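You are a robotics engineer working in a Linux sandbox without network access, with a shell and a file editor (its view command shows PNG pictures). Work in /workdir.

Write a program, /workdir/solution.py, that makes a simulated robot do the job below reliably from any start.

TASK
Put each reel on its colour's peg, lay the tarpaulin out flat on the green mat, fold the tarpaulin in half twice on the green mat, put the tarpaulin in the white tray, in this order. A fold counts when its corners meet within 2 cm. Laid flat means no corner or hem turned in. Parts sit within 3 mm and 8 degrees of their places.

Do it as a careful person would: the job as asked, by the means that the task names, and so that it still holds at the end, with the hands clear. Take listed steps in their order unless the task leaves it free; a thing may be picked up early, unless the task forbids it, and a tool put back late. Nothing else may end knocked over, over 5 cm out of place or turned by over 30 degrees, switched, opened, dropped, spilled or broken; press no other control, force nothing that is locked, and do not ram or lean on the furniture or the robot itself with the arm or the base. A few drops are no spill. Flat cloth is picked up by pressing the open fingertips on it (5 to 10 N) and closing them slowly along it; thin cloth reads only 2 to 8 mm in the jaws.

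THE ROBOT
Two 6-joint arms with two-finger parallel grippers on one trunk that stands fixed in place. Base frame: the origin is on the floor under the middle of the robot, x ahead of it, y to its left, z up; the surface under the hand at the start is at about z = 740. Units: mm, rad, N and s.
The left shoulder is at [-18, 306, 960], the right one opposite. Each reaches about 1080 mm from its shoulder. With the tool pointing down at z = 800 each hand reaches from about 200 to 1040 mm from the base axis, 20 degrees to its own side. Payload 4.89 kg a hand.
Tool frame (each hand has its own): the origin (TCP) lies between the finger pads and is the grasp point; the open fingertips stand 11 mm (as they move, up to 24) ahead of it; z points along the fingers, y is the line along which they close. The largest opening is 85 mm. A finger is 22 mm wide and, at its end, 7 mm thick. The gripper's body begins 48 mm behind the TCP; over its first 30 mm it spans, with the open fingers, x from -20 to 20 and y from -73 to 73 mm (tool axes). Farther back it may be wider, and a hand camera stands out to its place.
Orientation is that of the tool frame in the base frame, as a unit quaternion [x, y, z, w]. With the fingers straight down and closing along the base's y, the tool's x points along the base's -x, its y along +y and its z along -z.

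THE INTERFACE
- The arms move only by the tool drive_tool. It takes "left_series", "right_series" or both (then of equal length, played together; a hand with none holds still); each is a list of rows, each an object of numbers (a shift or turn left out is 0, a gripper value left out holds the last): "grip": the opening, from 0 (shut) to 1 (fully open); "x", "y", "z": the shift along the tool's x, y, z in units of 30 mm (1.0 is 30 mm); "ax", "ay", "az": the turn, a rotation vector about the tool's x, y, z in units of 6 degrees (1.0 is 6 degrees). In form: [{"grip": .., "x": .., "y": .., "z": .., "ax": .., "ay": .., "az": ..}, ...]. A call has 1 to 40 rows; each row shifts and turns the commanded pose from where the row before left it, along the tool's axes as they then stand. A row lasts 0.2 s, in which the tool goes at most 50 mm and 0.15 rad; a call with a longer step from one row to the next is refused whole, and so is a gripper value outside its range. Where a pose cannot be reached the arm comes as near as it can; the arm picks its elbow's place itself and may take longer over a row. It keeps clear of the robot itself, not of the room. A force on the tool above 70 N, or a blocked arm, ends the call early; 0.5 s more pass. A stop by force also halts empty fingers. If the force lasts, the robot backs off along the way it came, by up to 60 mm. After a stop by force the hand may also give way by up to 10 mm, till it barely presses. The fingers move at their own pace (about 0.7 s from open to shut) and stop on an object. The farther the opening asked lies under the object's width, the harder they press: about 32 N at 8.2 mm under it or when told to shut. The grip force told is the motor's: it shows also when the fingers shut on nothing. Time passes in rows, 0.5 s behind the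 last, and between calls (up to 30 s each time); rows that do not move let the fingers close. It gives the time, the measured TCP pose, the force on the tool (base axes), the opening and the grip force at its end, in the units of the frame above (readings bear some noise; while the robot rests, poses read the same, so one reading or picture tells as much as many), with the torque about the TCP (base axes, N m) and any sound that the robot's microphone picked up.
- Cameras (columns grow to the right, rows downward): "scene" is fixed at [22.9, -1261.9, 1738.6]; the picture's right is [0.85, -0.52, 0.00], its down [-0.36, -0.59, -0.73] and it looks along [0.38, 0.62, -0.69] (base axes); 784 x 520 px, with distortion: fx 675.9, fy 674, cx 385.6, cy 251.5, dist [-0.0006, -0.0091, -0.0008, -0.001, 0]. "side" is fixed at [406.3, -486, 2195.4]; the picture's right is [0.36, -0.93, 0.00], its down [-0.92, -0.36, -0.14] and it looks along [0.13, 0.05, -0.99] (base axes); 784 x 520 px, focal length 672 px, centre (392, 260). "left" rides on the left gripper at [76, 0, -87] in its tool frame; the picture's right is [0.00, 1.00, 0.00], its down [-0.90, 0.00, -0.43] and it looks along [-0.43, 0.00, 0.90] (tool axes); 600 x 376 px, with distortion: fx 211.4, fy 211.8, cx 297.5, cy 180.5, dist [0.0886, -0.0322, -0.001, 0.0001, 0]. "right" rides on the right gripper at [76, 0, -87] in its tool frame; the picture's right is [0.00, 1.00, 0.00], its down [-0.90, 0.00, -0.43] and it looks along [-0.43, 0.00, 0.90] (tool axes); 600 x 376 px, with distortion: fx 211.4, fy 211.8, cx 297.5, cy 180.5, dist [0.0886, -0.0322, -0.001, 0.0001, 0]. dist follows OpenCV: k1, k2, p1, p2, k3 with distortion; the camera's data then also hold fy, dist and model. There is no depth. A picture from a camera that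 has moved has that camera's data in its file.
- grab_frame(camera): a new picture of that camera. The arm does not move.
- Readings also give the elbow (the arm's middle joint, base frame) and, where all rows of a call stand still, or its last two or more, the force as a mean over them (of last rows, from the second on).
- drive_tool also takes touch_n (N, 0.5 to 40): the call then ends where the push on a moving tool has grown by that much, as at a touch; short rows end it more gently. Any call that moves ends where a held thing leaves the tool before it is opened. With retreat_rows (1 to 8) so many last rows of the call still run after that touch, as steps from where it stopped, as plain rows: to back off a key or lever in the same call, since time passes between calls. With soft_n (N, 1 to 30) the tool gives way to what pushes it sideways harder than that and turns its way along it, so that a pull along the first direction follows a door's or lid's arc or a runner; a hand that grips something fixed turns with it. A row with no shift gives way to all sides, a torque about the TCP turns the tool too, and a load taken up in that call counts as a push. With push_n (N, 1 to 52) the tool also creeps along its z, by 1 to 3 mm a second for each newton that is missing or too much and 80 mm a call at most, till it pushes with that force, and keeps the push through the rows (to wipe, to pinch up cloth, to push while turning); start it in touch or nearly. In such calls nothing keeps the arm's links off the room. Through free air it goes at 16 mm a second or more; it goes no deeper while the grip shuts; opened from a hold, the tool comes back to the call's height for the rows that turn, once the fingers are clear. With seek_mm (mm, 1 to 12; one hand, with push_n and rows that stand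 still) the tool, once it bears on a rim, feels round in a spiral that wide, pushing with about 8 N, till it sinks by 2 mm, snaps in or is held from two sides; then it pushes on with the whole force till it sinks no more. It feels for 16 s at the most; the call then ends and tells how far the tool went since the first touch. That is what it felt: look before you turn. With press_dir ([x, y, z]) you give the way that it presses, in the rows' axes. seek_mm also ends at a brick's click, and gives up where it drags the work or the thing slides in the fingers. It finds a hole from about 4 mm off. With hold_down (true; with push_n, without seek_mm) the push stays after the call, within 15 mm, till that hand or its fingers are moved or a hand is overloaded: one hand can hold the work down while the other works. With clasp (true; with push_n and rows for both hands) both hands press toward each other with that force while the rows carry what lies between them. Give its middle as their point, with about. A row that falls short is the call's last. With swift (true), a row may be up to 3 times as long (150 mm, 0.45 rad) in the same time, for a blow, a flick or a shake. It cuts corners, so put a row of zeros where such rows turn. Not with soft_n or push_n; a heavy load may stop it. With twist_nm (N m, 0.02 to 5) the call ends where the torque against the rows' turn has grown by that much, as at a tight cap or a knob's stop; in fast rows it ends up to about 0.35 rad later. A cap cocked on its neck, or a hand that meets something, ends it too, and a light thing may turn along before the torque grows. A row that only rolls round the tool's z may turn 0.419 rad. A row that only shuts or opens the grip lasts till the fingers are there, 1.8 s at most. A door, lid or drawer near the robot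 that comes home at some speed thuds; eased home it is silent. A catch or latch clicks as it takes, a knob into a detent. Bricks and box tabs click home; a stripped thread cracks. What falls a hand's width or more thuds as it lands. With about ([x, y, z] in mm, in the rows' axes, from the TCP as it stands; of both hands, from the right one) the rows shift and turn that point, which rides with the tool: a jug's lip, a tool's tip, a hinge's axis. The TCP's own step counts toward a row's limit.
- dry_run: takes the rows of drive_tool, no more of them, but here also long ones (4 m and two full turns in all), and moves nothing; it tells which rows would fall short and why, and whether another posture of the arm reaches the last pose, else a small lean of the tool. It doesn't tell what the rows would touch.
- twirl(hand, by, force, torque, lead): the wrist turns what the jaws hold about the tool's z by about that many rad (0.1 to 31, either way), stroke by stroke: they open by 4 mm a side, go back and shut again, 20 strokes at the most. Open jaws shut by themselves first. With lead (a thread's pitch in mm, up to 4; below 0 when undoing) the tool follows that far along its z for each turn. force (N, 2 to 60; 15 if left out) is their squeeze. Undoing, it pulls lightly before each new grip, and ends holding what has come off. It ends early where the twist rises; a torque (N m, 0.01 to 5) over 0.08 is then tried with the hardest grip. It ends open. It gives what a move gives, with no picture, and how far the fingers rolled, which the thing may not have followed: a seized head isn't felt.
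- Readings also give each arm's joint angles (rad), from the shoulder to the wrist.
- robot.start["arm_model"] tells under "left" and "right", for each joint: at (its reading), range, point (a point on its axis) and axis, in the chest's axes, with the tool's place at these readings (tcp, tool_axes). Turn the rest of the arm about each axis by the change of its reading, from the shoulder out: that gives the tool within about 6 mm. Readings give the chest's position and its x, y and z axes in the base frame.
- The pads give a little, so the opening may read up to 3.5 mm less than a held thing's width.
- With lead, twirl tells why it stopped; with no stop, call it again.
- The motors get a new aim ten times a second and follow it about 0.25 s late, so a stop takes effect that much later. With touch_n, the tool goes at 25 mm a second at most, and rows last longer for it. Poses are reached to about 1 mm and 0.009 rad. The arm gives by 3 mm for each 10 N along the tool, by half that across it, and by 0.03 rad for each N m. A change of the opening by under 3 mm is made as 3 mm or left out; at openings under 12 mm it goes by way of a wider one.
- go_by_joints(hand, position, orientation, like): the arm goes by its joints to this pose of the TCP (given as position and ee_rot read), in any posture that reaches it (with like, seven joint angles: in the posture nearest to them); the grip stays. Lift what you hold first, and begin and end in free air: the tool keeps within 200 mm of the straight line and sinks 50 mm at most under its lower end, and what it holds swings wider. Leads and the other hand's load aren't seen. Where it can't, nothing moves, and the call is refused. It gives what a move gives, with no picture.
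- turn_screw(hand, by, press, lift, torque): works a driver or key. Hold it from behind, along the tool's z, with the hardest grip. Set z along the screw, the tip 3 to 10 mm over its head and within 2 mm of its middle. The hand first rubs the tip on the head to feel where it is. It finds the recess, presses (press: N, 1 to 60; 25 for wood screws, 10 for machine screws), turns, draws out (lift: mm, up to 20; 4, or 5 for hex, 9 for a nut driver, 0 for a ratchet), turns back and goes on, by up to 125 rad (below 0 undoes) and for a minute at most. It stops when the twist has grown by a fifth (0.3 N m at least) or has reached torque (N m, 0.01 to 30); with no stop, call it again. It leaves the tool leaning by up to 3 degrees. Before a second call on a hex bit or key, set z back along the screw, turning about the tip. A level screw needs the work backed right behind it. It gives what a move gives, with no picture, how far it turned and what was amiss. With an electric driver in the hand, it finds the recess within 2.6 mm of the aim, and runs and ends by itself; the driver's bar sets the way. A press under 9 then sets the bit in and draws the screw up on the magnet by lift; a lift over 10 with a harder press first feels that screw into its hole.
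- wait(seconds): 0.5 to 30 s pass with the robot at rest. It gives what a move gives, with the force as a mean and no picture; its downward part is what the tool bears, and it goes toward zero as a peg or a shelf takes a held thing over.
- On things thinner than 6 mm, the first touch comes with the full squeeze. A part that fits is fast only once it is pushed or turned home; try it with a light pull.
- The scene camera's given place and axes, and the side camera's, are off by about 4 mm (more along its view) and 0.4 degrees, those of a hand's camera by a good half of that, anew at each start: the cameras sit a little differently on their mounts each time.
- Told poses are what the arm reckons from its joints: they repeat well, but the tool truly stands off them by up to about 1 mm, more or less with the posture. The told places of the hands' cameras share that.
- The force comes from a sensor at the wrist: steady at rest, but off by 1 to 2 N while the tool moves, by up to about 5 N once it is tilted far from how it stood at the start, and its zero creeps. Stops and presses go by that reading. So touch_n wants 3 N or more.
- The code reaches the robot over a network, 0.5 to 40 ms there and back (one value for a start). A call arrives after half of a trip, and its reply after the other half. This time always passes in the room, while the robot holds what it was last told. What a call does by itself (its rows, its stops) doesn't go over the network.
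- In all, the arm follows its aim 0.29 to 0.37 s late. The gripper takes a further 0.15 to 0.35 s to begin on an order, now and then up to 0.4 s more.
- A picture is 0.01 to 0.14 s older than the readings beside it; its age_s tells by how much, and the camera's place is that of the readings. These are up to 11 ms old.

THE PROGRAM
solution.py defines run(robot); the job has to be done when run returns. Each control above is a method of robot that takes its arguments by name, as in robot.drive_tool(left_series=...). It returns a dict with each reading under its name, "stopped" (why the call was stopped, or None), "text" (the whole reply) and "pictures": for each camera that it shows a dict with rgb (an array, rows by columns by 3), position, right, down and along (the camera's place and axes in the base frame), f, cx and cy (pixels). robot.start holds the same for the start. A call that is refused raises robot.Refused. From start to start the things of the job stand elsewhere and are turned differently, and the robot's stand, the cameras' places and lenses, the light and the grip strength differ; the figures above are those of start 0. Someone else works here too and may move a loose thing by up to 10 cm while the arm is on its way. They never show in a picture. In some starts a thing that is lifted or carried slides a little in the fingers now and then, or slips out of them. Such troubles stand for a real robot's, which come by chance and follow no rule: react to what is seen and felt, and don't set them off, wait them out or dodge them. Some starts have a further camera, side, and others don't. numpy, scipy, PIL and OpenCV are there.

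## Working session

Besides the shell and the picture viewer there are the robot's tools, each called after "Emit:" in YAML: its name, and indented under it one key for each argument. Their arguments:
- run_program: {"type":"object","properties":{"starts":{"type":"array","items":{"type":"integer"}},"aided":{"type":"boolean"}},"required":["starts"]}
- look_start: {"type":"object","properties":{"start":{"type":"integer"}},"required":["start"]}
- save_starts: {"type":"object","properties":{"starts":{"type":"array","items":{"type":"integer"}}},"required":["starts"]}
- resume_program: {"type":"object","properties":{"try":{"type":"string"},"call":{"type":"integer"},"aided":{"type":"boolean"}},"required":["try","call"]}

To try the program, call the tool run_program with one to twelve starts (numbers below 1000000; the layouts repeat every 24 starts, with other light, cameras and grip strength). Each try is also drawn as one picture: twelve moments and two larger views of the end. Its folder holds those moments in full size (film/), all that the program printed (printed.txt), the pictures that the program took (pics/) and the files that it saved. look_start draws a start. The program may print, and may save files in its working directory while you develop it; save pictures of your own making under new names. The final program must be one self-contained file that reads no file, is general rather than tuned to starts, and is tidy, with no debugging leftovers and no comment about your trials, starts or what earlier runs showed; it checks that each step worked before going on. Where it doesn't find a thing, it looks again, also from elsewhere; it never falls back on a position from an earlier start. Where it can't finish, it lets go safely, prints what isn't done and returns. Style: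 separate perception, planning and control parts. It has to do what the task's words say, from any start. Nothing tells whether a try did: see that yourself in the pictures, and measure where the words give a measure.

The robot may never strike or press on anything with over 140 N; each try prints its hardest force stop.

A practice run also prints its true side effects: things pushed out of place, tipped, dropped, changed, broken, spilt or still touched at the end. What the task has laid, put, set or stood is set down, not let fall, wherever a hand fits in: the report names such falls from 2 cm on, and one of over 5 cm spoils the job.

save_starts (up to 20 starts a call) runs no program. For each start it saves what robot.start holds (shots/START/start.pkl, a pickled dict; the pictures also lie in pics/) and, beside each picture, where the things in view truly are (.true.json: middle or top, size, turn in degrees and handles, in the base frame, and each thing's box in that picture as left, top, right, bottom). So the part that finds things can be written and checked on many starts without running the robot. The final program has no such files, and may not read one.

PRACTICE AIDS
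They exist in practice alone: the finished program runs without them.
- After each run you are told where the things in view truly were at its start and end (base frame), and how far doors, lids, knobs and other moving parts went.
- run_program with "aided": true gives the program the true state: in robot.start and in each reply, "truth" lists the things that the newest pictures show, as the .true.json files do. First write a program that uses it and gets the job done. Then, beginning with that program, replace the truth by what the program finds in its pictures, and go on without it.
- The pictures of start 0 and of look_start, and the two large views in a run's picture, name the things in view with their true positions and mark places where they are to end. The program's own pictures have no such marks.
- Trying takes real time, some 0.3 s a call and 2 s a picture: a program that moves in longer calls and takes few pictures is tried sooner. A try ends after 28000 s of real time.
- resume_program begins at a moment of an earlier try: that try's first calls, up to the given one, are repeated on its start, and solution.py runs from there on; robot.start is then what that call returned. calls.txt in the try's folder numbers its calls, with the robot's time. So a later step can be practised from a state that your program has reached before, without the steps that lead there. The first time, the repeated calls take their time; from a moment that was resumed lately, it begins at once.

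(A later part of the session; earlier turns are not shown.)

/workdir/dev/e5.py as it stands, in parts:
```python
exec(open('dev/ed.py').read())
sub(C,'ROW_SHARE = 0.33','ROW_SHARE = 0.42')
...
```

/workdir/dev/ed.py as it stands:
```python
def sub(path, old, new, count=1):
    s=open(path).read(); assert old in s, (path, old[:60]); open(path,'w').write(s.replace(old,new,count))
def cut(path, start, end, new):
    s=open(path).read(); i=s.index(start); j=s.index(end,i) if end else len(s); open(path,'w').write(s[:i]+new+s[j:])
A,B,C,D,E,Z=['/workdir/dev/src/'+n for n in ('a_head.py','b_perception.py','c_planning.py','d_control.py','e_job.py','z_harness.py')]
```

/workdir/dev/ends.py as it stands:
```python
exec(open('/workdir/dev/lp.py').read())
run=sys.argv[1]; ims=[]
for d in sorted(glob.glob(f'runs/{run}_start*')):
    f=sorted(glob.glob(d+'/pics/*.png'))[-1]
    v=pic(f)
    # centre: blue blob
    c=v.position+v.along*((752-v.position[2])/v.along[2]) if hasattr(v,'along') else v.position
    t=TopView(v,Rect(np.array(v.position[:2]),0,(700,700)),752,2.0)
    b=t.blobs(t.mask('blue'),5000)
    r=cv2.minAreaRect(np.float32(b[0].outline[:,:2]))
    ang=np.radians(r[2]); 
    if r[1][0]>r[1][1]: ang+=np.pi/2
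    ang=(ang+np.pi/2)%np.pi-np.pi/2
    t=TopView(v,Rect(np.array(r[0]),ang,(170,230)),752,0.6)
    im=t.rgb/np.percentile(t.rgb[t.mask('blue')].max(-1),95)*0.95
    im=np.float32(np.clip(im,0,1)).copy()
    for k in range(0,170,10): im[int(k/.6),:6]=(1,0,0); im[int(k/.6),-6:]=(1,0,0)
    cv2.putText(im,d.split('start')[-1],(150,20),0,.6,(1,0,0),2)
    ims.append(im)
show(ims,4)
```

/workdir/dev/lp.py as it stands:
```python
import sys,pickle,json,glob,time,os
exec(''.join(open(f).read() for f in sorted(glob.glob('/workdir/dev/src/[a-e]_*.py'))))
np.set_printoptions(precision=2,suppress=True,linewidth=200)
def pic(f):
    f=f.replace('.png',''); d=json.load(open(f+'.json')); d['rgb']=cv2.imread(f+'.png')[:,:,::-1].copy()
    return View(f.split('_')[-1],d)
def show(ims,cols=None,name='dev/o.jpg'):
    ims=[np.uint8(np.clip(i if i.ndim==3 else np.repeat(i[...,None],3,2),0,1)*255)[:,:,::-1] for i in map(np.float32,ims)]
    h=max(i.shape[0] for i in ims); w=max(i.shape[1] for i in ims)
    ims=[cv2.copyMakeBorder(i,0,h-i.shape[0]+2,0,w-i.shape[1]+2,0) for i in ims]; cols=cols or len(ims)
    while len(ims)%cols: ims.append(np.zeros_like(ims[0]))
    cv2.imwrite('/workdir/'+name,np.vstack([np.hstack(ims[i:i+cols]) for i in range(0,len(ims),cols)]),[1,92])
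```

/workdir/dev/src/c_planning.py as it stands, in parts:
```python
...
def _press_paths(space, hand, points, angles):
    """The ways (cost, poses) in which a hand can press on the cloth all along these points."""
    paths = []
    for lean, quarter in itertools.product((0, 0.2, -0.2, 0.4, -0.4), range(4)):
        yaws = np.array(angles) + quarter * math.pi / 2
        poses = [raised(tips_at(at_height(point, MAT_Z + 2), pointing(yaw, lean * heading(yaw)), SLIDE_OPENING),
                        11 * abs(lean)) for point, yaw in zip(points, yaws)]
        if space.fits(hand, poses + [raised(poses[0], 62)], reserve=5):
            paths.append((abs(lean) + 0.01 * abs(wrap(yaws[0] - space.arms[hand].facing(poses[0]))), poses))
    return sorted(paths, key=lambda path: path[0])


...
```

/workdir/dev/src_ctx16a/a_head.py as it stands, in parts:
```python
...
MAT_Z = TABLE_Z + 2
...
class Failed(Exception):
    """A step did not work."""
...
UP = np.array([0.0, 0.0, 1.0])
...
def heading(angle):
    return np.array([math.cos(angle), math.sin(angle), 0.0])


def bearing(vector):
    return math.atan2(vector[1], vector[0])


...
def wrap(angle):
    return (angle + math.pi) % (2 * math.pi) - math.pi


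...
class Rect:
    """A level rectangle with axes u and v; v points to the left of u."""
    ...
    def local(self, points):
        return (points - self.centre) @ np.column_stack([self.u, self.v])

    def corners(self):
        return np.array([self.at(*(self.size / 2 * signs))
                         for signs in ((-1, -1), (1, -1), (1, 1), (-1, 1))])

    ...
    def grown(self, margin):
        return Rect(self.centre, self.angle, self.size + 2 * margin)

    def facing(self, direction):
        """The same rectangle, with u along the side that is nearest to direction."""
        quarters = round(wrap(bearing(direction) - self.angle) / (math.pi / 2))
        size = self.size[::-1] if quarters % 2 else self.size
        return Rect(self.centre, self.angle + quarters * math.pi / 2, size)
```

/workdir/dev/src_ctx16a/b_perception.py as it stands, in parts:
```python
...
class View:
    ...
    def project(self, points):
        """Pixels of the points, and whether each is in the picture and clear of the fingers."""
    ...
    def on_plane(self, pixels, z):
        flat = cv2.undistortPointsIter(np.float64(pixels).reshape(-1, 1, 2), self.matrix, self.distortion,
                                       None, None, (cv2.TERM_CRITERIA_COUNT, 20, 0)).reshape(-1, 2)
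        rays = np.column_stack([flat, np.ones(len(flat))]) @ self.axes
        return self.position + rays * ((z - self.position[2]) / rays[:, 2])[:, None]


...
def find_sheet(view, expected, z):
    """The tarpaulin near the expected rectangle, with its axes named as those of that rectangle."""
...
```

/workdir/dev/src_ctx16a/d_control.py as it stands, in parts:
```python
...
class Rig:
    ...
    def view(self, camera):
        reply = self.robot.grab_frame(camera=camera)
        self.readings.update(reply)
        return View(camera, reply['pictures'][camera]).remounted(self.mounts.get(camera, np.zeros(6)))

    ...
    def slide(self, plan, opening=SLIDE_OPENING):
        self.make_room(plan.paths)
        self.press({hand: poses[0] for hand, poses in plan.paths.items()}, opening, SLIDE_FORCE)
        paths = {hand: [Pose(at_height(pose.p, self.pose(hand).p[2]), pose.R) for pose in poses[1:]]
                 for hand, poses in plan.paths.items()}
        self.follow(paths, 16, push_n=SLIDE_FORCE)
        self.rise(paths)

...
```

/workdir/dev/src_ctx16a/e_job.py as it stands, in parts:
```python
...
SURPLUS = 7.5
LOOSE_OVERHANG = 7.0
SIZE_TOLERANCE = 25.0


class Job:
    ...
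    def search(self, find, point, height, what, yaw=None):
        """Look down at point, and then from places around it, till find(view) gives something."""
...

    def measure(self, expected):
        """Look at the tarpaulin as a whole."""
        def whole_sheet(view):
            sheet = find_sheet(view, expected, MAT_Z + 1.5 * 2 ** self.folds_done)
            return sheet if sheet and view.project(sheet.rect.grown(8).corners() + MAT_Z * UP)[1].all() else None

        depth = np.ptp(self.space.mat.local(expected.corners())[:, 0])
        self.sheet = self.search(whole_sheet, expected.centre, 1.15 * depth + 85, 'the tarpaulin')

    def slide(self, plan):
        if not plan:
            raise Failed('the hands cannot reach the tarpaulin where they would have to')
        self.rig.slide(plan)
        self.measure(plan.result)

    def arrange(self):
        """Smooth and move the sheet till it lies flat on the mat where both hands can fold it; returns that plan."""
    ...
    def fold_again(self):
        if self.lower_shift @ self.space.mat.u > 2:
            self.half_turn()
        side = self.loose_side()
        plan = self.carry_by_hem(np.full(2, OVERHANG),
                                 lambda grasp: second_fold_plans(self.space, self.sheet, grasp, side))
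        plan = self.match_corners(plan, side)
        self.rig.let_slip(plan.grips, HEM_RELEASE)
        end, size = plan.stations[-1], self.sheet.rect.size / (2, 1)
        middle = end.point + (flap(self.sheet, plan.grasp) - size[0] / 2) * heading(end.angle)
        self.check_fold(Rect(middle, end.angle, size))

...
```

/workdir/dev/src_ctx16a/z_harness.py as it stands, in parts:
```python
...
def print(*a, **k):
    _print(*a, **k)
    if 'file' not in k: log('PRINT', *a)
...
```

```bash
cd /workdir && cp dev/final_068.py solution.py && grep -n "MAT_SIZE\|MAT_Z =\|TABLE_Z =\|TARP_SIZE =" dev/src/a_head.py; python3 - <<'EOF'
import glob,re,numpy as np
def nums(s): return [float(x) for x in re.findall(r'-?\d+\.?\d*(?:e-?\d+)?', s)]
rows=[]
for r in sorted(glob.glob('runs/0[56]*_start*')):
    try: L=open(r+'/log.txt').read().split('\n')
    except: continue
    S=[l for l in L if l.startswith('SURVEY')]
    if not S: continue
    m=nums(S[0])[:5]; a=np.radians(m[2]); u=np.array([np.cos(a),np.sin(a)]); v=np.array([-u[1],u[0]])
    i=next((i for i,l in enumerate(L) if l.startswith('SLIDE')),None)
    if i is None: continue
    p=np.array(nums(L[i])[:2])-m[:2]
    P=next((l for l in L[i:] if l.startswith('PRESS')),None)
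    if not P: continue
    n=nums(P)
    rows.append((int(r.split('start')[1])%24,r[5:8],round(p@u),round(p@v),n[-2],n[-1]))
from itertools import groupby
rows.sort()
for k,g in groupby(rows,key=lambda r:r[0]): print(k,[x[2:] for x in g][-5:])
EOF
```

```text
18:TABLE_Z = 740.0
19:MAT_Z = TABLE_Z + 2
20:MAT_SIZE = (330.0, 410.0)
34:TARP_SIZE = (270.0, 360.0)
0 [(174, 230, 0.4, -4.0), (172, 231, 1.5, 0.0), (173, 233, 1.5, 5.0), (171, 232, 1.3, -6.0), (171, 232, 1.5, -4.0)]
1 [(-131, -250, 28.2, 1.0), (128, 247, 0.1, -4.0), (128, 247, -0.1, 2.0), (128, 247, 0.1, -2.0), (128, 247, -0.1, -4.0)]
2 [(109, 229, 1.4, -6.0), (-61, -250, 28.7, 2.0), (110, 226, 1.4, -2.0), (109, 226, 1.6, -2.0), (112, 225, 1.2, -6.0)]
3 [(114, 237, -0.1, -6.0), (116, 236, 0.1, -2.0), (119, 238, 1.3, 2.0), (119, 237, 1.0, -4.0), (118, 244, 0.9, -2.0)]
4 [(151, 215, 1.0, 2.0), (149, 217, 0.8, -6.0), (150, 215, 0.8, -4.0), (151, 215, 0.8, -4.0), (151, 216, 0.9, -4.0)]
5 [(-144, -415, 28.3, 3.0), (-108, -400, 37.5, -400.0), (-142, -257, 40.1, 1.0), (153, 232, 0.7, -2.0), (154, 233, 1.0, 2.0)]
6 [(148, 219, 1.2, -4.0), (149, 218, 1.5, -2.0), (147, 217, 1.5, 0.0), (147, 218, 1.1, -6.0)]
7 [(184, 240, -0.0, -6.0), (183, 240, 1.3, -3.0), (180, 240, 2.0, -4.0)]
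8 [(-142, -250, 31.6, 3.0), (-145, -402, 34.6, 398.0), (-142, -416, 29.0, -3.0), (112, 238, 0.8, -2.0), (114, 240, 0.2, -6.0)]
9 [(106, 218, 2.7, -3.0), (106, 218, 2.7, 1.0)]
10 [(154, 242, 0.8, -6.0), (153, 242, 0.7, 0.0), (-54, -416, 27.7, -2.0), (-133, -262, 33.1, 401.0), (153, 243, 0.7, 0.0)]
11 [(180, 211, 1.9, -3.0), (180, 211, 1.8, -1.0), (180, 212, 1.6, -3.0), (185, 221, 2.8, -1.0)]
12 [(-177, 196, 1.5, 0.0), (-176, 198, 1.5, -2.0), (-175, 198, 1.8, 6.0), (-175, 197, 1.5, -4.0), (-176, 199, 1.3, -4.0)]
13 [(164, 215, 1.2, 0.0), (-137, -253, 28.9, 3.0), (-137, -267, 34.2, 395.0), (-58, -419, 29.2, 4.0), (166, 216, 1.3, -4.0)]
14 [(114, 241, 1.5, 0.0), (111, 240, 1.4, -4.0), (110, 234, 1.3, 0.0), (113, 241, 0.5, 6.0)]
15 [(161, 230, 1.0, -6.0), (161, 230, 1.5, 4.0), (161, 231, 1.2, -8.0), (161, 231, 1.3, 0.0), (161, 231, 1.3, -2.0)]
16 [(146, 246, -0.1, 2.0), (146, 245, -0.1, -2.0), (147, 245, -0.1, -2.0), (146, 246, -0.3, -6.0)]
17 [(170, 233, 1.1, -2.0), (171, 232, 1.3, 2.0), (170, 232, 1.5, 2.0), (171, 232, 1.2, -2.0), (171, 233, 1.1, 0.0)]
18 [(187, 201, 0.4, 0.0), (188, 200, 0.5, 2.0), (188, 201, 0.4, -4.0), (189, 201, 0.4, 2.0)]
19 [(150, 226, 1.2, -4.0), (150, 224, 1.1, -6.0), (150, 224, 1.4, 0.0), (150, 225, 1.4, -2.0)]
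21 [(107, 222, 1.5, 4.0)]
```

```bash
cd /workdir && cat > dev/_x.py <<'EOF'
exec(open('dev/ed.py').read())
cut(E, "    def measure(self, expected):", "    def slide(self, plan):", '''    def measure(self, expected):
        """Look at the tarpaulin as a whole; while a part of it is hidden, look again from higher above the rest."""
        def sighting(view):
            sheet = find_sheet(view, expected, MAT_Z + 1.5 * 2 ** self.folds_done)
            return sheet and (sheet, view.project(sheet.rect.grown(8).corners() + MAT_Z * UP)[1].all())

        place = expected
        for spare in (0, 25, 60, 110, 170):
            depth = np.ptp(self.space.mat.local(place.corners())[:, 0]) + spare
            self.sheet, whole = self.search(sighting, place.centre, 1.15 * depth + 85, 'the tarpaulin')
            if whole:
                return
            place = Rect(self.sheet.rect.centre, self.sheet.rect.angle, expected.size)
        raise Failed('the tarpaulin is not seen as a whole')

''')
sub(C, '''    """The ways (cost, poses) in which a hand can press on the cloth all along these points."""
''', '''    """The ways (cost, poses) in which a hand can press on the cloth all along these points.

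    Fingertips that trail have their lowest edge in front, which may catch on the mat's rim.
    """
''')
sub(C, '''            paths.append((abs(lean) + 0.01 * abs(wrap(yaws[0] - space.arms[hand].facing(poses[0]))), poses))
''', '''            roll = abs(wrap(yaws[0] - space.arms[hand].facing(poses[0])))
            trail = max(0.0, poses[0].R[:, 2] @ heading(bearing(points[0] - points[-1])))
            paths.append((abs(lean) + 0.01 * roll + 0.5 * trail, poses))
''')
sub(E, "if self.lower_shift @ self.space.mat.u > 2:", "if CONFIG * self.lower_shift @ self.space.mat.u > (2 if CONFIG > 0 else 0):")
sub(E, "LOOSE_OVERHANG = 7.0\n", "LOOSE_OVERHANG = 7.0\nCONFIG = 1\n")
EOF
python3 dev/_x.py; grep -h "^SHIFT" runs/06[67]*/log.txt | cut -c1-60 | head -30; sed -n 1,200p dev/src/a_head.py | grep -n "def \|class " 
```

```text
SHIFT [10.1 -0.1  0. ] [-0.  1.  0.]
SHIFT [10.3  0.1  0. ] [-0.  1.  0.]
SHIFT [11.8  0.3  0. ] [-0.1  1.   0. ]
SHIFT [12.4 -0.2  0. ] [-0.  1.  0.]
SHIFT [13.1 -0.2  0. ] [-0.  1.  0.]
SHIFT [8.4 0.1 0. ] [-0.  1.  0.]
SHIFT [12.6 -0.2  0. ] [-0.  1.  0.]
SHIFT [11.7 -0.1  0. ] [-0.  1.  0.]
SHIFT [-7.7  8.  -0. ] [-0.7 -0.7 -0. ]
SHIFT [11.  -0.1  0. ] [-0.  1.  0.]
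SHIFT [10.6  0.   0. ] [-0.  1.  0.]
SHIFT [10.5 -0.1  0. ] [-0.  1.  0.]
SHIFT [12.9 -0.1  0. ] [-0.  1.  0.]
SHIFT [13.2 -0.5  0. ] [0. 1. 0.]
SHIFT [ 7.3 -0.1 -0. ] [ 0.  1. -0.]
SHIFT [8.5 0.  0. ] [-0.  1.  0.]
SHIFT [7.2 0.  0. ] [-0.  1.  0.]
SHIFT [9.3 0.1 0. ] [-0.  1.  0.]
SHIFT [11.4 -0.2  0. ] [-0.  1.  0.]
SHIFT [12.7  0.3  0. ] [-0.  1.  0.]
44:class Failed(Exception):
56:def length(vector):
60:def unit(vector):
64:def heading(angle):
68:def bearing(vector):
72:def left_of(vector):
76:def wrap(angle):
80:def at_height(point, z):
84:def apart(first, second):
89:def turn(rotation_vector):
93:def tilt(lean):
98:def pointing(yaw, lean=(0.0, 0.0)):
104:def yaw_and_lean(axes):
110:def finger_length(opening):
115:def tips_at(point, axes, opening=0.0):
120:def raised(pose, height):
124:class Rect:
127:    def __init__(self, centre, angle, size):
135:    def around(cls, points):
139:    def at(self, a, b, z=0.0):
142:    def local(self, points):
145:    def corners(self):
149:    def margin(self, points):
153:    def grown(self, margin):
156:    def facing(self, direction):
```

```bash
cd /workdir && python3 - <<'EOF'
import glob,re,numpy as np
def nums(s): return [float(x) for x in re.findall(r'-?\d+\.?\d*(?:e-?\d+)?', s)]
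for r in sorted(glob.glob('runs/06[67]*_start*')):
    L=open(r+'/log.txt').read().split('\n')
    T=[l for l in L if l.startswith('TARP f1')]
    out=[]
    for l in (T[0],T[1]):
        c=np.array(nums(l[8:])[:12]).reshape(4,3)
        pairs=[(i,j) for i in range(4) for j in range(i+1,4) if np.linalg.norm(c[i]-c[j])<60]
        pairs.sort(key=lambda p:c[p[0],0])
        out.append([ (lambda d: (d if d[2]<0 else -d).astype(int).tolist())(c[i]-c[j]) for i,j in pairs])
    print(r[5:],out, [l[6:20] for l in L if l.startswith('SHIFT')])
EOF
```

```text
066_start961 [[[7, -4, -3], [8, 2, -2]], [[-9, -2, -2], [-7, 4, -3]]] ['[10.1 -0.1  0.']
066_start962 [[[7, -5, -3], [10, 4, -6]], [[-10, -4, -6], [-7, 5, -3]]] ['[10.3  0.1  0.']
066_start963 [[[8, -5, -2], [11, 2, -2]], [[-11, -1, -2], [-8, 5, -3]]] ['[11.8  0.3  0.']
066_start964 [[[7, -5, -2], [9, 5, -2]], [[-9, -5, -2], [-7, 4, -3]]] ['[12.4 -0.2  0.']
066_start966 [[[7, -5, -2], [7, 5, -2]], [[-8, -5, -2], [-7, 5, -3]]] ['[13.1 -0.2  0.']
066_start967 [[[7, -4, -2], [6, 3, -2]], [[-7, -3, -2], [-6, 5, -3]]] ['[8.4 0.1 0. ] ']
066_start968 [[[7, -4, -2], [10, 3, -2]], [[-10, -2, -2], [-7, 4, -2]]] ['[12.6 -0.2  0.']
066_start969 [[[5, -4, -3], [11, 4, -2]], [[-11, -3, -2], [-5, 3, -3]]] ['[11.7 -0.1  0.']
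067_start960 [[[-2, 10, -2], [0, -14, -1]], [[0, 7, -8], [-1, -13, -1]]] ['[-7.7  8.  -0.']
067_start962 [[[7, -5, -3], [10, 5, -5]], [[-10, -4, -5], [-7, 5, -3]]] ['[11.  -0.1  0.']
067_start963 [[[9, -4, -2], [13, 3, -2]], [[-13, 0, -2], [-7, 5, -2]]] ['[10.6  0.   0.']
067_start965 [[[8, -4, -2], [7, 3, -1]], [[-8, -2, -1], [-7, 4, -2]]] ['[10.5 -0.1  0.']
067_start966 [[[7, -4, -2], [8, 5, -2]], [[-9, -5, -2], [-7, 4, -3]]] ['[12.9 -0.1  0.']
067_start971 [[[8, -5, -3], [9, 5, -2]], [[-10, -4, -2], [-7, 6, -3]]] ['[13.2 -0.5  0.']
067_start972 [[[8, -5, -2], [10, -4, -2]], [[-10, 4, -2], [-7, 5, -2]]] ['[ 7.3 -0.1 -0.']
067_start974 [[[7, -4, -2], [-8, -2, 0]], [[-9, -2, -1], [-6, 5, -3]]] ['[8.5 0.  0. ] ']
067_start975 [[[5, -3, -3], [9, 3, -1]], [[-9, -3, -1], [-4, 3, -3]]] ['[7.2 0.  0. ] ']
067_start976 [[[7, -4, -3], [8, 4, -2]], [[-8, -3, -2], [-7, 5, -3]]] ['[9.3 0.1 0. ] ']
067_start977 [[[8, -5, -2], [8, 3, -1]], [[-9, -2, -1], [-7, 5, -3]]] ['[11.4 -0.2  0.']
067_start979 [[[5, -7, -3], [8, 7, -2]], [[-8, -7, -2], [-4, 7, -3]]] ['[12.7  0.3  0.']
```

```bash
cd /workdir && cat > dev/_x.py <<'EOF'
exec(open('dev/ed.py').read())
sub(E, "if CONFIG * self.lower_shift @ self.space.mat.u > (2 if CONFIG > 0 else 0):", "if self.lower_shift @ self.space.mat.u > 2:")
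sub(E, "LOOSE_OVERHANG = 7.0\nCONFIG = 1\n", "LOOSE_OVERHANG = 7.0\n")
EOF
python3 dev/_x.py; python3 dev/ends.py 068
```

```text
(no output)
```

View /workdir/dev/o.jpg

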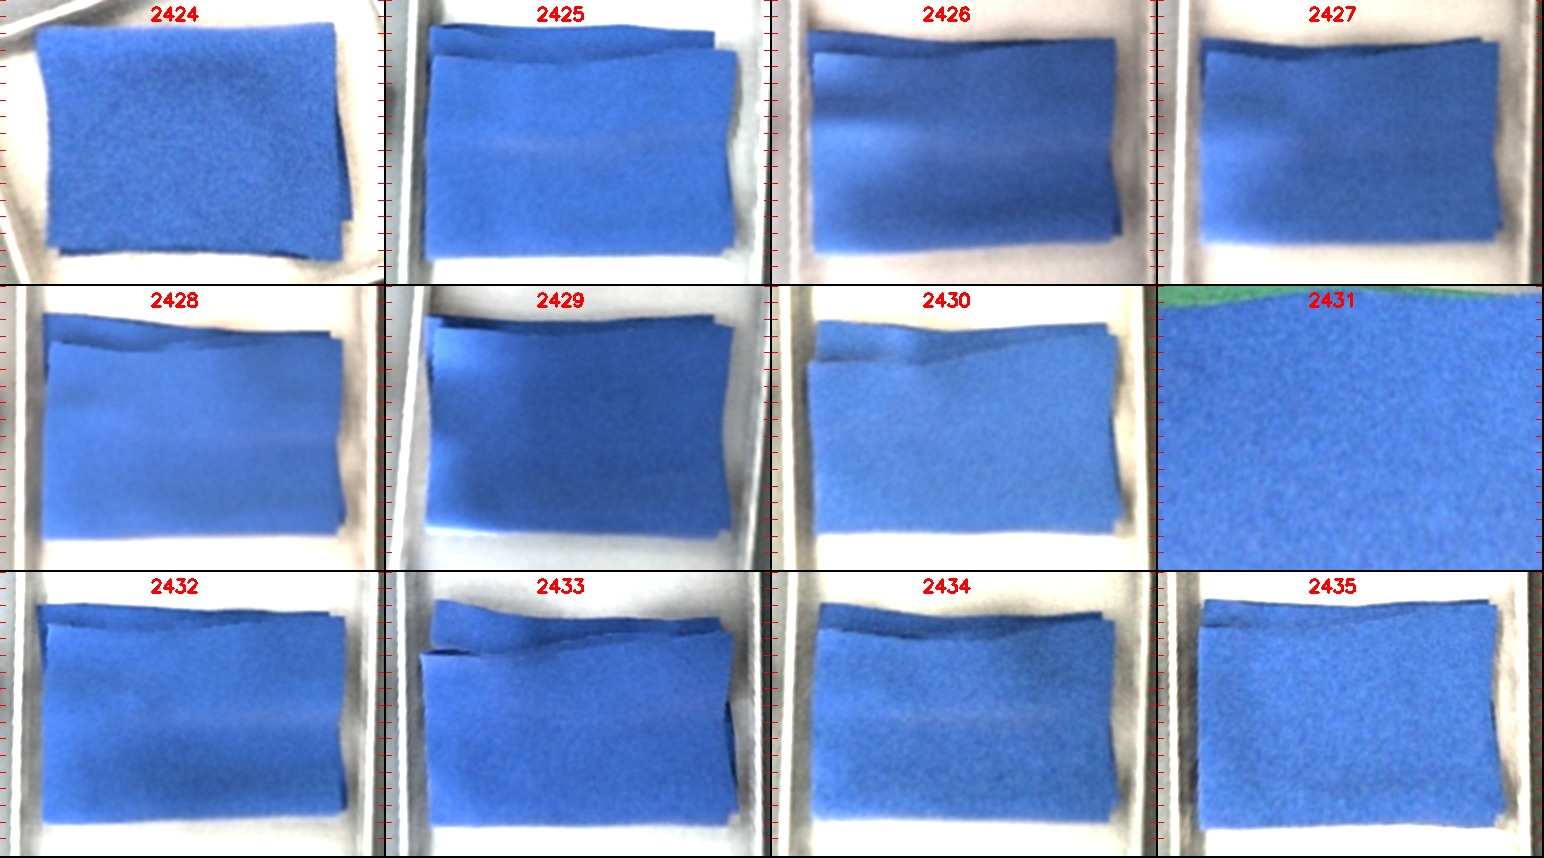

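```bash
cd /workdir && cat dev/seq.py; python3 dev/seq.py 068 6 2430 2433 2425 2435
```

```text
exec(open('/workdir/dev/lp.py').read())
# seq.py RUN N starts... : rectified views of the last N free-hand pictures
run=sys.argv[1]; N=int(sys.argv[2]); ims=[]
def tile(f,size=(180,230),step=0.75,z=748):
    v=pic(f)
    if v.position[2]<950: return None
    t=TopView(v,Rect(np.array(v.position[:2]),0,(700,700)),z,2.0)
    b=t.blobs(t.mask('blue'),8000)
    if not b: return None
    r=cv2.minAreaRect(np.float32(b[0].outline[:,:2]))
    if max(r[1])>230: return None
    ang=np.radians(r[2]); 
    if r[1][0]>r[1][1]: ang+=np.pi/2
    ang=(ang+np.pi/2)%np.pi-np.pi/2
    t=TopView(v,Rect(np.array(r[0]),ang,size),z,step)
    im=t.rgb/np.percentile(t.rgb[t.mask('blue')].max(-1),95)*0.95
    im=np.float32(np.clip(im,0,1)).copy()
    for k in range(0,size[0],10): im[int(k/step),:6]=(1,0,0); im[int(k/step),-6:]=(1,0,0)
    cv2.putText(im,f.split('start')[-1].replace('/pics/',' ')[:-4],(60,16),0,.5,(1,0,0),2)
    return im
for d in [f'runs/{run}_start{s}' for s in sys.argv[3:]] or sorted(glob.glob(f'runs/{run}_start*')):
    row=[t for t in map(tile,sorted(glob.glob(d+'/pics/*.png'))[-9:]) if t is not None][-N:]
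    ims+=[np.zeros_like(row[0])]*(N-len(row))+row
show(ims,N)
```

View /workdir/dev/o.jpg

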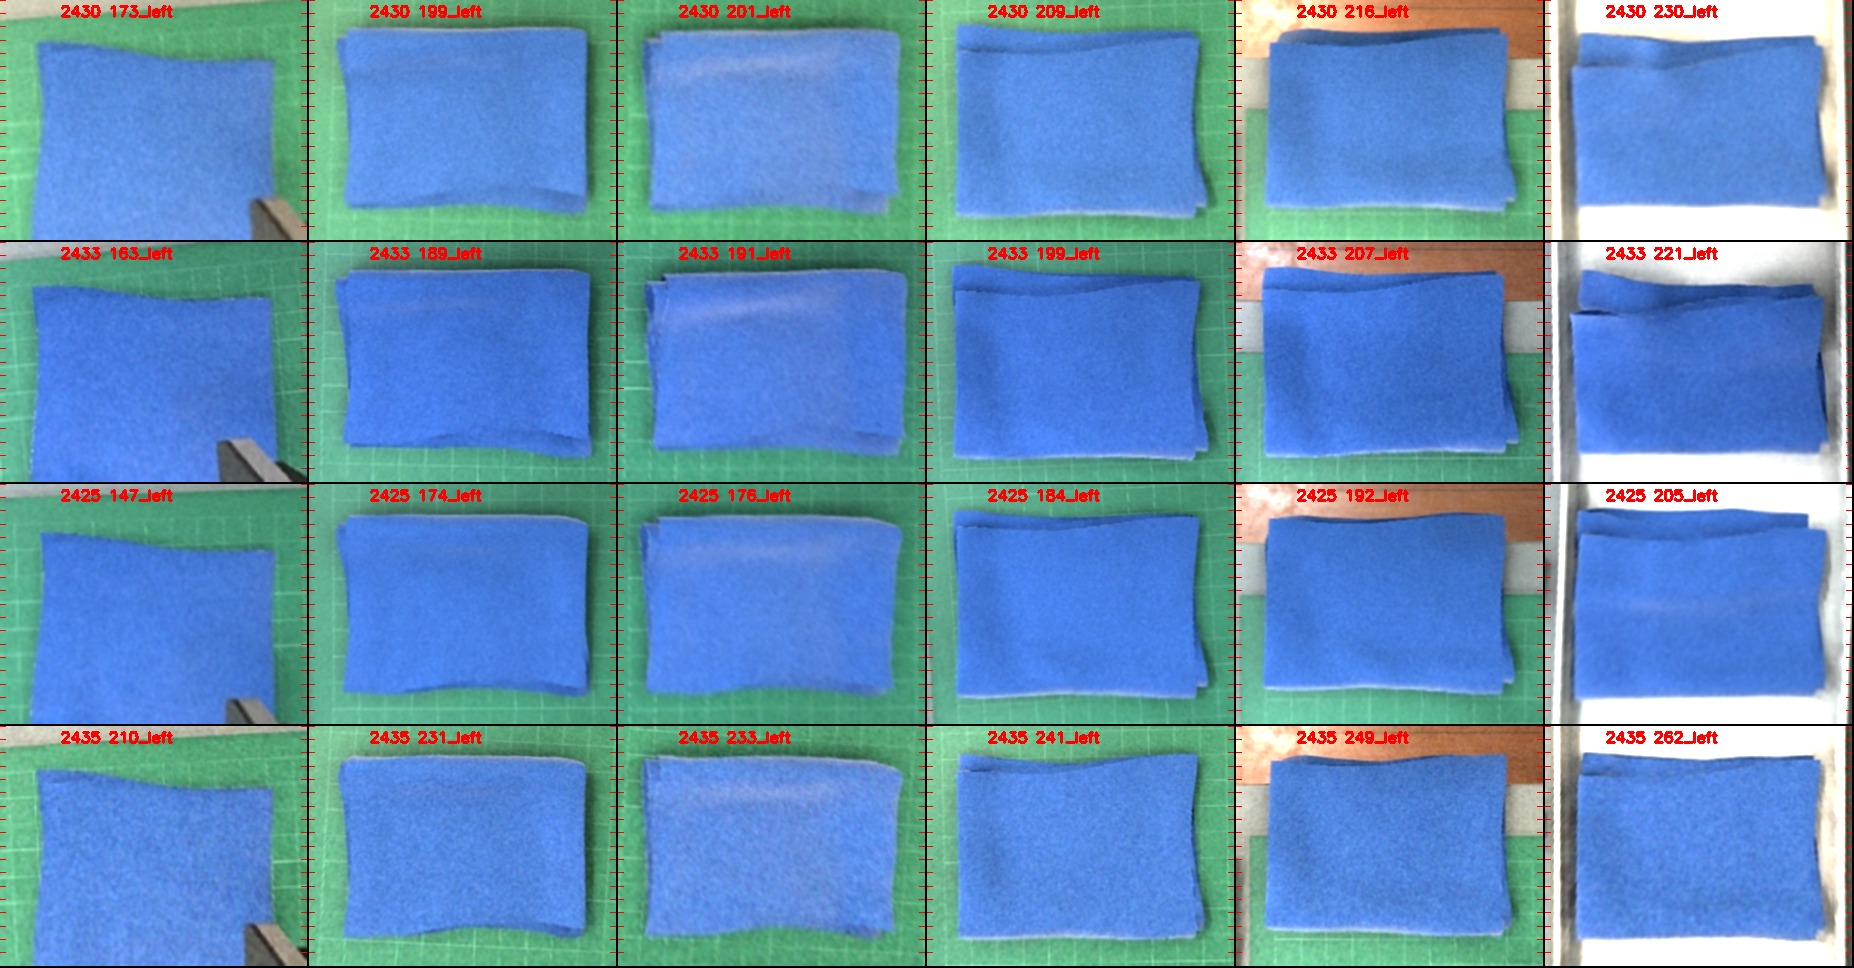

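```bash
cd /workdir && cat > dev/resid.py <<'EOF'
import sys,glob,re,numpy as np
def nums(s): return [float(x) for x in re.findall(r'-?\d+\.?\d*(?:e-?\d+)?', s)]
for r in sorted(sum((glob.glob(f'runs/{a}_*') for a in sys.argv[1:]),[])):
    try: L=open(r+'/log.txt').read().split('\n')
    except: continue
    O=[l for l in L if l.startswith('OFFS') and 'None' not in l]; T=[l for l in L if l.startswith('TARP f2')]
    if not O or not T or int(r.split('start')[1])%12==0: continue
    c=np.array(nums(T[0][8:])[:12]).reshape(4,3); o=np.argsort(-c[:,2],kind='stable'); c=c[o]
    e=np.array(nums(T[-1][8:])[:12]).reshape(4,3)[o]
    v=re.search(r'\{.*\}',next(l for l in L if l.startswith('LAYOUT')))[0]
    print(r[5:],v[:52],[nums(l)[1:4] for l in O],'U2-L2',(c[1]-c[2])[:2],'meanU-L',(c[:2].mean(0)-c[2:].mean(0))[:2],'tray',-(e[:2].mean(0)-e[2:].mean(0))[:2])
EOF
python3 dev/resid.py 065 066 067 | sed 's/_start/ /'
```

```text
065 961 {'TWIST': 0.14} [[-8.4, -1.6, -0.2], [-3.2, 0.1, -0.9]] U2-L2 [-3.  8.] meanU-L [-1.5  2. ] tray [1.  3.5]
065 962 {'TWIST': 0.06} [[-3.9, -0.9, -6.2]] U2-L2 [-1. 11.] meanU-L [5. 6.] tray [8.  5.5]
065 963 {'TWIST': 0.1} [[-2.0, 1.3, -4.6]] U2-L2 [-3.  8.] meanU-L [3.5 3. ] tray [3.5 2. ]
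065 964 {'TWIST': 0.14} [[-16.2, -8.2, -9.0], [-3.5, -2.3, -1.8]] U2-L2 [-2.  9.] meanU-L [2.5 3.5] tray [-0.   1.5]
065 965 {'TWIST': 0.1} [[-11.5, -7.8, 5.0], [-2.9, -1.3, 1.1]] U2-L2 [-2.  2.] meanU-L [ 1.5 -2.5] tray [ 5.  -4.5]
065 966 {'TWIST': 0.06} [[-7.0, -1.8, -5.5], [0.4, 0.2, 2.3]] U2-L2 [-7.  7.] meanU-L [-2.  2.] tray [2.  1.5]
065 967 {'TWIST': 0.14} [[-16.4, -8.0, -10.4], [0.1, -2.0, 0.1]] U2-L2 [-5.  8.] meanU-L [-1.5  3. ] tray [-0.5  1. ]
065 968 {'TWIST': 0.06} [[-3.4, 0.2, -5.6]] U2-L2 [-3.  6.] meanU-L [3.  1.5] tray [3.  3.5]
065 969 {'TWIST': 0.06} [[-3.7, 1.2, -4.0]] U2-L2 [-4. 10.] meanU-L [2.  3.5] tray [1.5 1.5]
065 970 {'TWIST': 0.06} [[-3.1, 0.4, -1.7]] U2-L2 [-2.  7.] meanU-L [2.  1.5] tray [ 6. -0.]
065 973 {'TWIST': 0.14} [[-5.6, 0.1, -5.8], [-0.0, 1.3, -3.0]] U2-L2 [-4.  8.] meanU-L [1.5 3. ] tray [5.  2.5]
065 975 {'TWIST': 0.1} [[-10.0, -3.4, 2.5], [-1.7, -0.4, 0.8]] U2-L2 [-4.  7.] meanU-L [-1.5  2.5] tray [-7.  2.]
066 961 {'TWIST': 0.06, 'FALL_SHORT': (5.5, -5.6)} [[-7.7, 1.8, -3.7], [-1.6, 1.7, 0.1]] U2-L2 [-4. -3.] meanU-L [ 0.  -7.5] tray [ 1. -9.]
066 962 {'TWIST': 0.08, 'FALL_SHORT': (5.5, -8.3)} [[4.7, 3.6, 3.3], [1.6, 2.6, 1.3]] U2-L2 [-7. -5.] meanU-L [ -4. -11.] tray [ -4.5 -11.5]
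066 963 {'TWIST': 0.11, 'FALL_SHORT': (5.5, -12.3)} [[-1.1, 1.6, -0.6]] U2-L2 [ -6. -10.] meanU-L [ -0.5 -14.5] tray [ -2.5 -17. ]
066 964 {'TWIST': 0.04, 'FALL_SHORT': (5.5, -2.9)} [[-8.7, -3.4, -6.9], [-0.5, 1.4, 2.5]] U2-L2 [-5.  0.] meanU-L [-0.5 -5. ] tray [ 3.5 -6. ]
066 966 {'TWIST': 0.08, 'FALL_SHORT': (5.5, -8.3)} [[-7.5, -2.9, -4.8], [1.6, 1.3, 0.6]] U2-L2 [-5. -3.] meanU-L [-1.5 -8.5] tray [ 1.5 -9. ]
066 967 {'TWIST': 0.11, 'FALL_SHORT': (5.5, -12.3)} [[-6.6, -2.4, -3.6], [-1.3, -1.9, -1.4]] U2-L2 [-5. -9.] meanU-L [ -1.5 -14. ] tray [ -6. -17.]
066 968 {'TWIST': 0.04, 'FALL_SHORT': (5.5, -2.9)} [[-3.3, 1.6, -5.0]] U2-L2 [-3.  2.] meanU-L [ 2.5 -2. ] tray [ 2.  -2.5]
066 969 {'TWIST': 0.06, 'FALL_SHORT': (5.5, -5.6)} [[-3.6, -0.6, -5.9]] U2-L2 [-3.  2.] meanU-L [ 1.5 -3. ] tray [ 4.5 -3.5]
067 962 {'STOW_MORE': (10, 10)} [[4.1, 7.4, 3.9], [2.3, 1.2, 1.6]] U2-L2 [-8.  0.] meanU-L [-4.  -5.5] tray [  1.5 -11.5]
067 963 {'STOW_MORE': (7, 6)} [[-1.8, -0.3, -2.0]] U2-L2 [-4.  2.] meanU-L [ 2.5 -2.5] tray [-1.  -2.5]
067 965 {'STOW_MORE': (10, 10)} [[-4.6, 1.3, 0.4], [-1.0, -0.2, 1.9]] U2-L2 [-4. -2.] meanU-L [ 0.5 -6. ] tray [ 5.  -7.5]
067 966 {'STOW_MORE': (7, 6)} [[-4.7, -2.1, -5.0], [0.7, -0.9, 1.7]] U2-L2 [-6.  2.] meanU-L [-2. -3.] tray [-0.  -4.5]
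067 971 {'STOW_MORE': (10, 10)} [[-3.7, 1.9, -0.9]] U2-L2 [-1.  2.] meanU-L [ 4.5 -3.5] tray [-0. -6.]
067 974 {'STOW_MORE': (10, 10)} [[-5.6, -1.2, -3.6], [1.3, 1.2, -1.0]] U2-L2 [-5. -4.] meanU-L [-0.5 -8.5] tray [-9.  -8.5]
067 975 {'STOW_MORE': (7, 6)} [[-3.0, 1.2, -1.2]] U2-L2 [-3.  0.] meanU-L [ 0.5 -4.5] tray [-11.   -5.5]
067 976 {'STOW_MORE': (7, 0)} [[-4.7, -2.3, -2.4], [1.8, 0.1, 3.5]] U2-L2 [-7. -5.] meanU-L [-3.  -9.5] tray [-1. -9.]
067 977 {'STOW_MORE': (10, 10)} [[-4.9, -7.1, 1.2], [6.2, -1.1, 14.9], [1.0, 3.4, 8.8], [-3.6, 3.3, 5.3], [-6.8, 1.1, 3.0]] U2-L2 [ 1. -6.] meanU-L [ 6.5 -9.5] tray [ -0. -14.]
067 979 {'STOW_MORE': (7, 0)} [[-5.7, -0.3, -2.9], [-2.0, 0.0, -1.1]] U2-L2 [-3.  4.] meanU-L [ 0.  -3.5] tray [ 1.  -5.5]
```

```bash
cd /workdir && cat > dev/lean.py <<'EOF'
import sys,glob,re,numpy as np
def nums(s): return [float(x) for x in re.findall(r'-?\d+\.?\d*(?:e-?\d+)?', s)]
def skew(c):
    a=c[1]+c[2]-c[0]-c[3]; b=c[2]+c[3]-c[0]-c[1]
    return round(1000*(a@b)/np.linalg.norm(a)/np.linalg.norm(b))
for r in sorted(sum((glob.glob(f'runs/{a}_*') for a in sys.argv[1:]),[])):
    try: L=open(r+'/log.txt').read().split('\n')
    except: continue
    out={0:[],1:[],2:[]}
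    for l in L:
        if l.startswith('SHEET'):
            c=np.array(nums(l[l.index('[[',l.index('exp')+8):])[-8:]).reshape(4,2)
            if np.linalg.norm(c[0]-c[1])<np.linalg.norm(c[1]-c[2]): c=np.roll(c,1,0)
            out[int(l[6])].append(skew(c))
    v=re.search(r'\{.*\}',next(l for l in L if l.startswith('LAYOUT')))[0]
    print(r[5:].replace('_start',' '),out[0],out[1],v[:40] if len(sys.argv)==2 else '')
EOF
python3 dev/lean.py 066 067
```

```text
066 961 [28] [38, 50, 50] 
066 962 [28] [32, 59, 60] 
066 963 [33] [36, 49, 50] 
066 964 [35] [44, 63, 61] 
066 966 [38] [45, 62, 67] 
066 967 [25] [40, 56, 60] 
066 968 [35] [39, 56, 65] 
066 969 [27, 29, 30] [50, 65, 82] 
067 960 [31, 31, 29, 24, 29, 34, 32] [-57, -51] 
067 962 [32] [41, 56, 59] 
067 963 [31] [39, 52, 50, 47] 
067 965 [32] [42, 58, 55] 
067 966 [38] [52, 54, 66] 
067 971 [39] [39, 63, 62] 
067 972 [22] [-48, -35, -24] 
067 974 [26] [34, 50, 40] 
067 975 [19] [53, 60, 76] 
067 976 [26] [34, 54, 61] 
067 977 [31] [43, 58, 61] 
067 979 [36] [40, 58, 73] 
```

```bash
cd /workdir && for r in 067_start960 067_start972 067_start963 067_start975 066_start969 067_start974; do echo $r; grep -h "^PINCH\|^TAUT\|^SHEET 1\|^TARP f1\|^TARP f0" runs/$r/log.txt | sed 's/array//g; s/np.float64//g' | tail -n +1 | awk '/^TARP f0/{a=$0;next} /^PINCH/{print a} {if(n++<4)print}' | cut -c1-250; done; python3 dev/lean.py 05 2>/dev/null; python3 dev/lean.py 060 061 062 063 065 | awk '{print $2%24, $0}' | sort -n | cut -c1-70 | head -60
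```

```text
067_start960
TARP f0 [[596, -642, 743], [845, -386, 743], [659, -193, 744], [408, -451, 743]] top 746.0 open 1.0 {} MAX 0
PINCH True {'left': (([ 532.6, -325.6]), -45, ([ 1., -1.]), 2.5, ([ 3.1, -0.9,  1.8])), 'right': (([ 709.6, -500.9]), -45, ([0., 0.]), 2.5, ([0.8, 0.2, 0.5]))} dir 45.3 [-120.9   95.8]
TAUT 3.0 [ 3.3 -2.3 -0.9] [-3.2  2.5  0.1]
SHEET 1 [[ 643.8 -399.5] 45.3 [179.7 277.7]] exp [[ 640.1 -394.1] 45.3 [179.6 273.1]] [[677, -567], [804, -432], [606, -235], [489, -364]]
TARP f1 [[677, -566, 743], [677, -552, 744], [487, -363, 743], [489, -373, 745]] top 756.0 open 0.52 {'01': [0, -14, -1], '23': [-2, 10, -2]} MAX 14.0
067_start972
TARP f0 [[562, 417, 743], [561, 61, 743], [829, 55, 744], [827, 414, 743]] top 747.0 open 1.0 {} MAX 0
PINCH True {'left': (([825.7, 233.5]), 0, ([0., 0.]), 2.4, ([0.6, 0.3, 0.8])), 'right': (([576.7, 234.6]), 0, ([0., 0.]), 2.4, ([0.1, 0.6, 0.3]))} dir -90.3 [-58. 158.]
TAUT 3.0000000000000004 [-3.1  0.1 -0.3] [ 2.6 -0.5 -0.5]
SHEET 1 [[696.9 146.2] -89.7 [179.7 277.3]] exp [[700.8 144.5] -90.3 [179.  272.9]] [[556, 238], [561, 58], [839, 54], [832, 234]]
TARP f1 [[557, 241, 745], [565, 236, 743], [834, 233, 743], [824, 237, 745]] top 754.0 open 0.51 {'01': [-8, 5, 2], '23': [10, -4, -2]} MAX 11.0
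067_start963
TARP f0 [[830, 59, 743], [818, 414, 743], [552, 417, 744], [562, 58, 743]] top 748.0 open 1.0 {} MAX 0
PINCH True {'left': (([806.3, 240.2]), 1, ([0., 0.]), 2.6, ([-0.1, -0.5, -0. ])), 'right': (([559. , 233.9]), 1, ([0., 0.]), 2.6, ([0.9, 0. , 0.3]))} dir -88.5 [-58. 158.]
TAUT 3.0 [-3.6  0.1  0.1] [ 3.7  0.3 -0.3]
SHEET 1 [[687.8 150.8] -89.7 [181.4 276.9]] exp [[684.9 147.5] -88.5 [179.  271.3]] [[551, 240], [548, 56], [824, 64], [828, 243]]
TARP f1 [[830, 244, 743], [817, 241, 745], [552, 240, 745], [561, 236, 743]] top 758.0 open 0.52 {'01': [13, 3, -2], '23': [-9, 4, 2]} MAX 13.5
067_start975
TARP f0 [[838, 56, 743], [826, 412, 743], [560, 412, 744], [568, 53, 743]] top 745.0 open 1.0 {} MAX 0
PINCH True {'left': (([811.1, 234.5]), 1, ([0., 0.]), 2.4, ([ 0.3, -0.1,  0.2])), 'right': (([565. , 230.7]), 1, ([0., 0.]), 2.4, ([0.8, 0.6, 0.7]))} dir -89.1 [-58.  157.2]
TAUT 1.9999999999999998 [-2.1  0.2  0.3] [ 3.3  0.1 -0.4]
SHEET 1 [[693.5 148.1] -90.9 [181. 276.]] exp [[689.4 143.5] -89.1 [178.2 270.1]] [[560, 239], [551, 56], [827, 59], [836, 238]]
TARP f1 [[836, 240, 744], [827, 237, 745], [560, 239, 746], [565, 236, 743]] top 758.0 open 0.53 {'01': [9, 3, -1], '23': [-5, 3, 3]} MAX 9.5
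066_start969
TARP f0 [[832, -46, 743], [828, 313, 743], [559, 315, 744], [565, -41, 743]] top 746.0 open 1.0 {} MAX 0
PINCH True {'left': (([811. , 135.3]), 1, ([0., 0.]), 2.3, ([ 0.8, -0.4, -0.5])), 'right': (([565.9, 132.4]), 1, ([0., 0.]), 2.3, ([0.3, 0.6, 0.8]))} dir -89.3 [-120.7   95.4]
TAUT 2.9999999999999996 [-3.6 -0.5 -0.2] [2.9 0.1 0. ]
SHEET 1 [[696.3 110.7] -90.3 [181.5 275.9]] exp [[688.8 107. ] -89.3 [179.1 269.2]] [[562, 199], [555, 18], [831, 22], [837, 203]]
TARP f1 [[839, 204, 743], [828, 200, 745], [564, 201, 746], [569, 197, 743]] top 758.0 open 0.52 {'01': [11, 4, -2], '23': [-5, 4, 3]} MAX 11.9
067_start974
TARP f0 [[682, -30, 743], [674, 327, 743], [405, 329, 744], [415, -30, 743]] top 747.0 open 1.0 {} MAX 0
PINCH True {'left': (([660.3, 153.2]), 1, ([0., 0.]), 2.4, ([ 1.1, -0.6,  0.9])), 'right': (([412.5, 148.4]), 1, ([0., 0.]), 2.4, ([ 1.3, -0.1, -0. ]))} dir -88.9 [-120.9   95.8]
TAUT 3.0 [-3.7 -0.1  0.4] [3.  0.3 0.3]
SHEET 1 [[542.8 128.1] -90.0 [181.9 276.7]] exp [[537.  123.9] -88.9 [179.7 271.9]] [[406, 218], [403, 34], [679, 40], [683, 220]]
TARP f1 [[682, 220, 745], [674, 218, 745], [407, 217, 745], [414, 213, 743]] top 758.0 open 0.52 {'01': [8, 2, 0], '23': [-7, 4, 2]} MAX 8.3
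0 061 1008 [29, 36] [-64, -71] 
0 061 1032 [30] [-43, -57] 
0 061 960 [27] [-43, -56] 
0 061 984 [26] [-42, -55] 
0 062 960 [28] [-48, -56] 
0 062 984 [31] [-40, -49] 
0 063 960 [29, 25, 29, 31, 31] [-43, -52] 
1 061 961 [21] [28, 47, 57] 
1 062 961 [27] [32, 44, 54] 
1 065 961 [25] [51, 61, 70] 
2 065 962 [38] [38, 55, 58] 
3 060 2403 [23] [28, 49, 53] 
3 061 2403 [31] [26, 43, 44] 
3 062 2403 [24] [37, 51, 52] 
3 063 2403 [30] [27, 43, 48] 
3 065 963 [32] [37, 49, 56] 
4 061 964 [36] [50, 61, 64] 
4 062 964 [36] [46, 62, 73] 
4 063 964 [37] [37, 59, 64] 
4 065 964 [35] [48, 64, 64] 
5 065 965 [30] [35, 59, 48] 
6 065 966 [38] [51, 69, 58] 
7 065 967 [32] [36, 49, 66] 
8 065 968 [31] [43, 53, 61] 
9 065 969 [51, 55, 53, 47] [43, 63, 76] 
10 065 970 [31] [33, 57, 64] 
11 062 1019 [36] [42, 58, 63] 
11 063 1019 [49] [47, 71, 69] 
12 061 972 [27] [-57, -31, -24] 
12 062 972 [26] [-54, -34, -26] 
13 065 973 [41] [44, 55, 74] 
15 061 975 [24] [49, 69, 72] 
15 062 975 [20] [51, 62, 74] 
15 063 975 [20] [64, 63, 76] 
15 065 975 [23] [50, 61, 65] 
16 063 976 [31] [36, 43, 59] 
17 061 977 [33] [58, 63, 69] 
17 062 977 [30] [46, 59, 69] 
17 063 977 [30] [38, 55, 64] 
18 062 978 [36] [53, 67, 70] 
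18 063 978 [37] [49, 62, 63] 
19 063 979 [35] [46, 56, 73] 
21 063 1029 [33] [44, 59, 67] 
```

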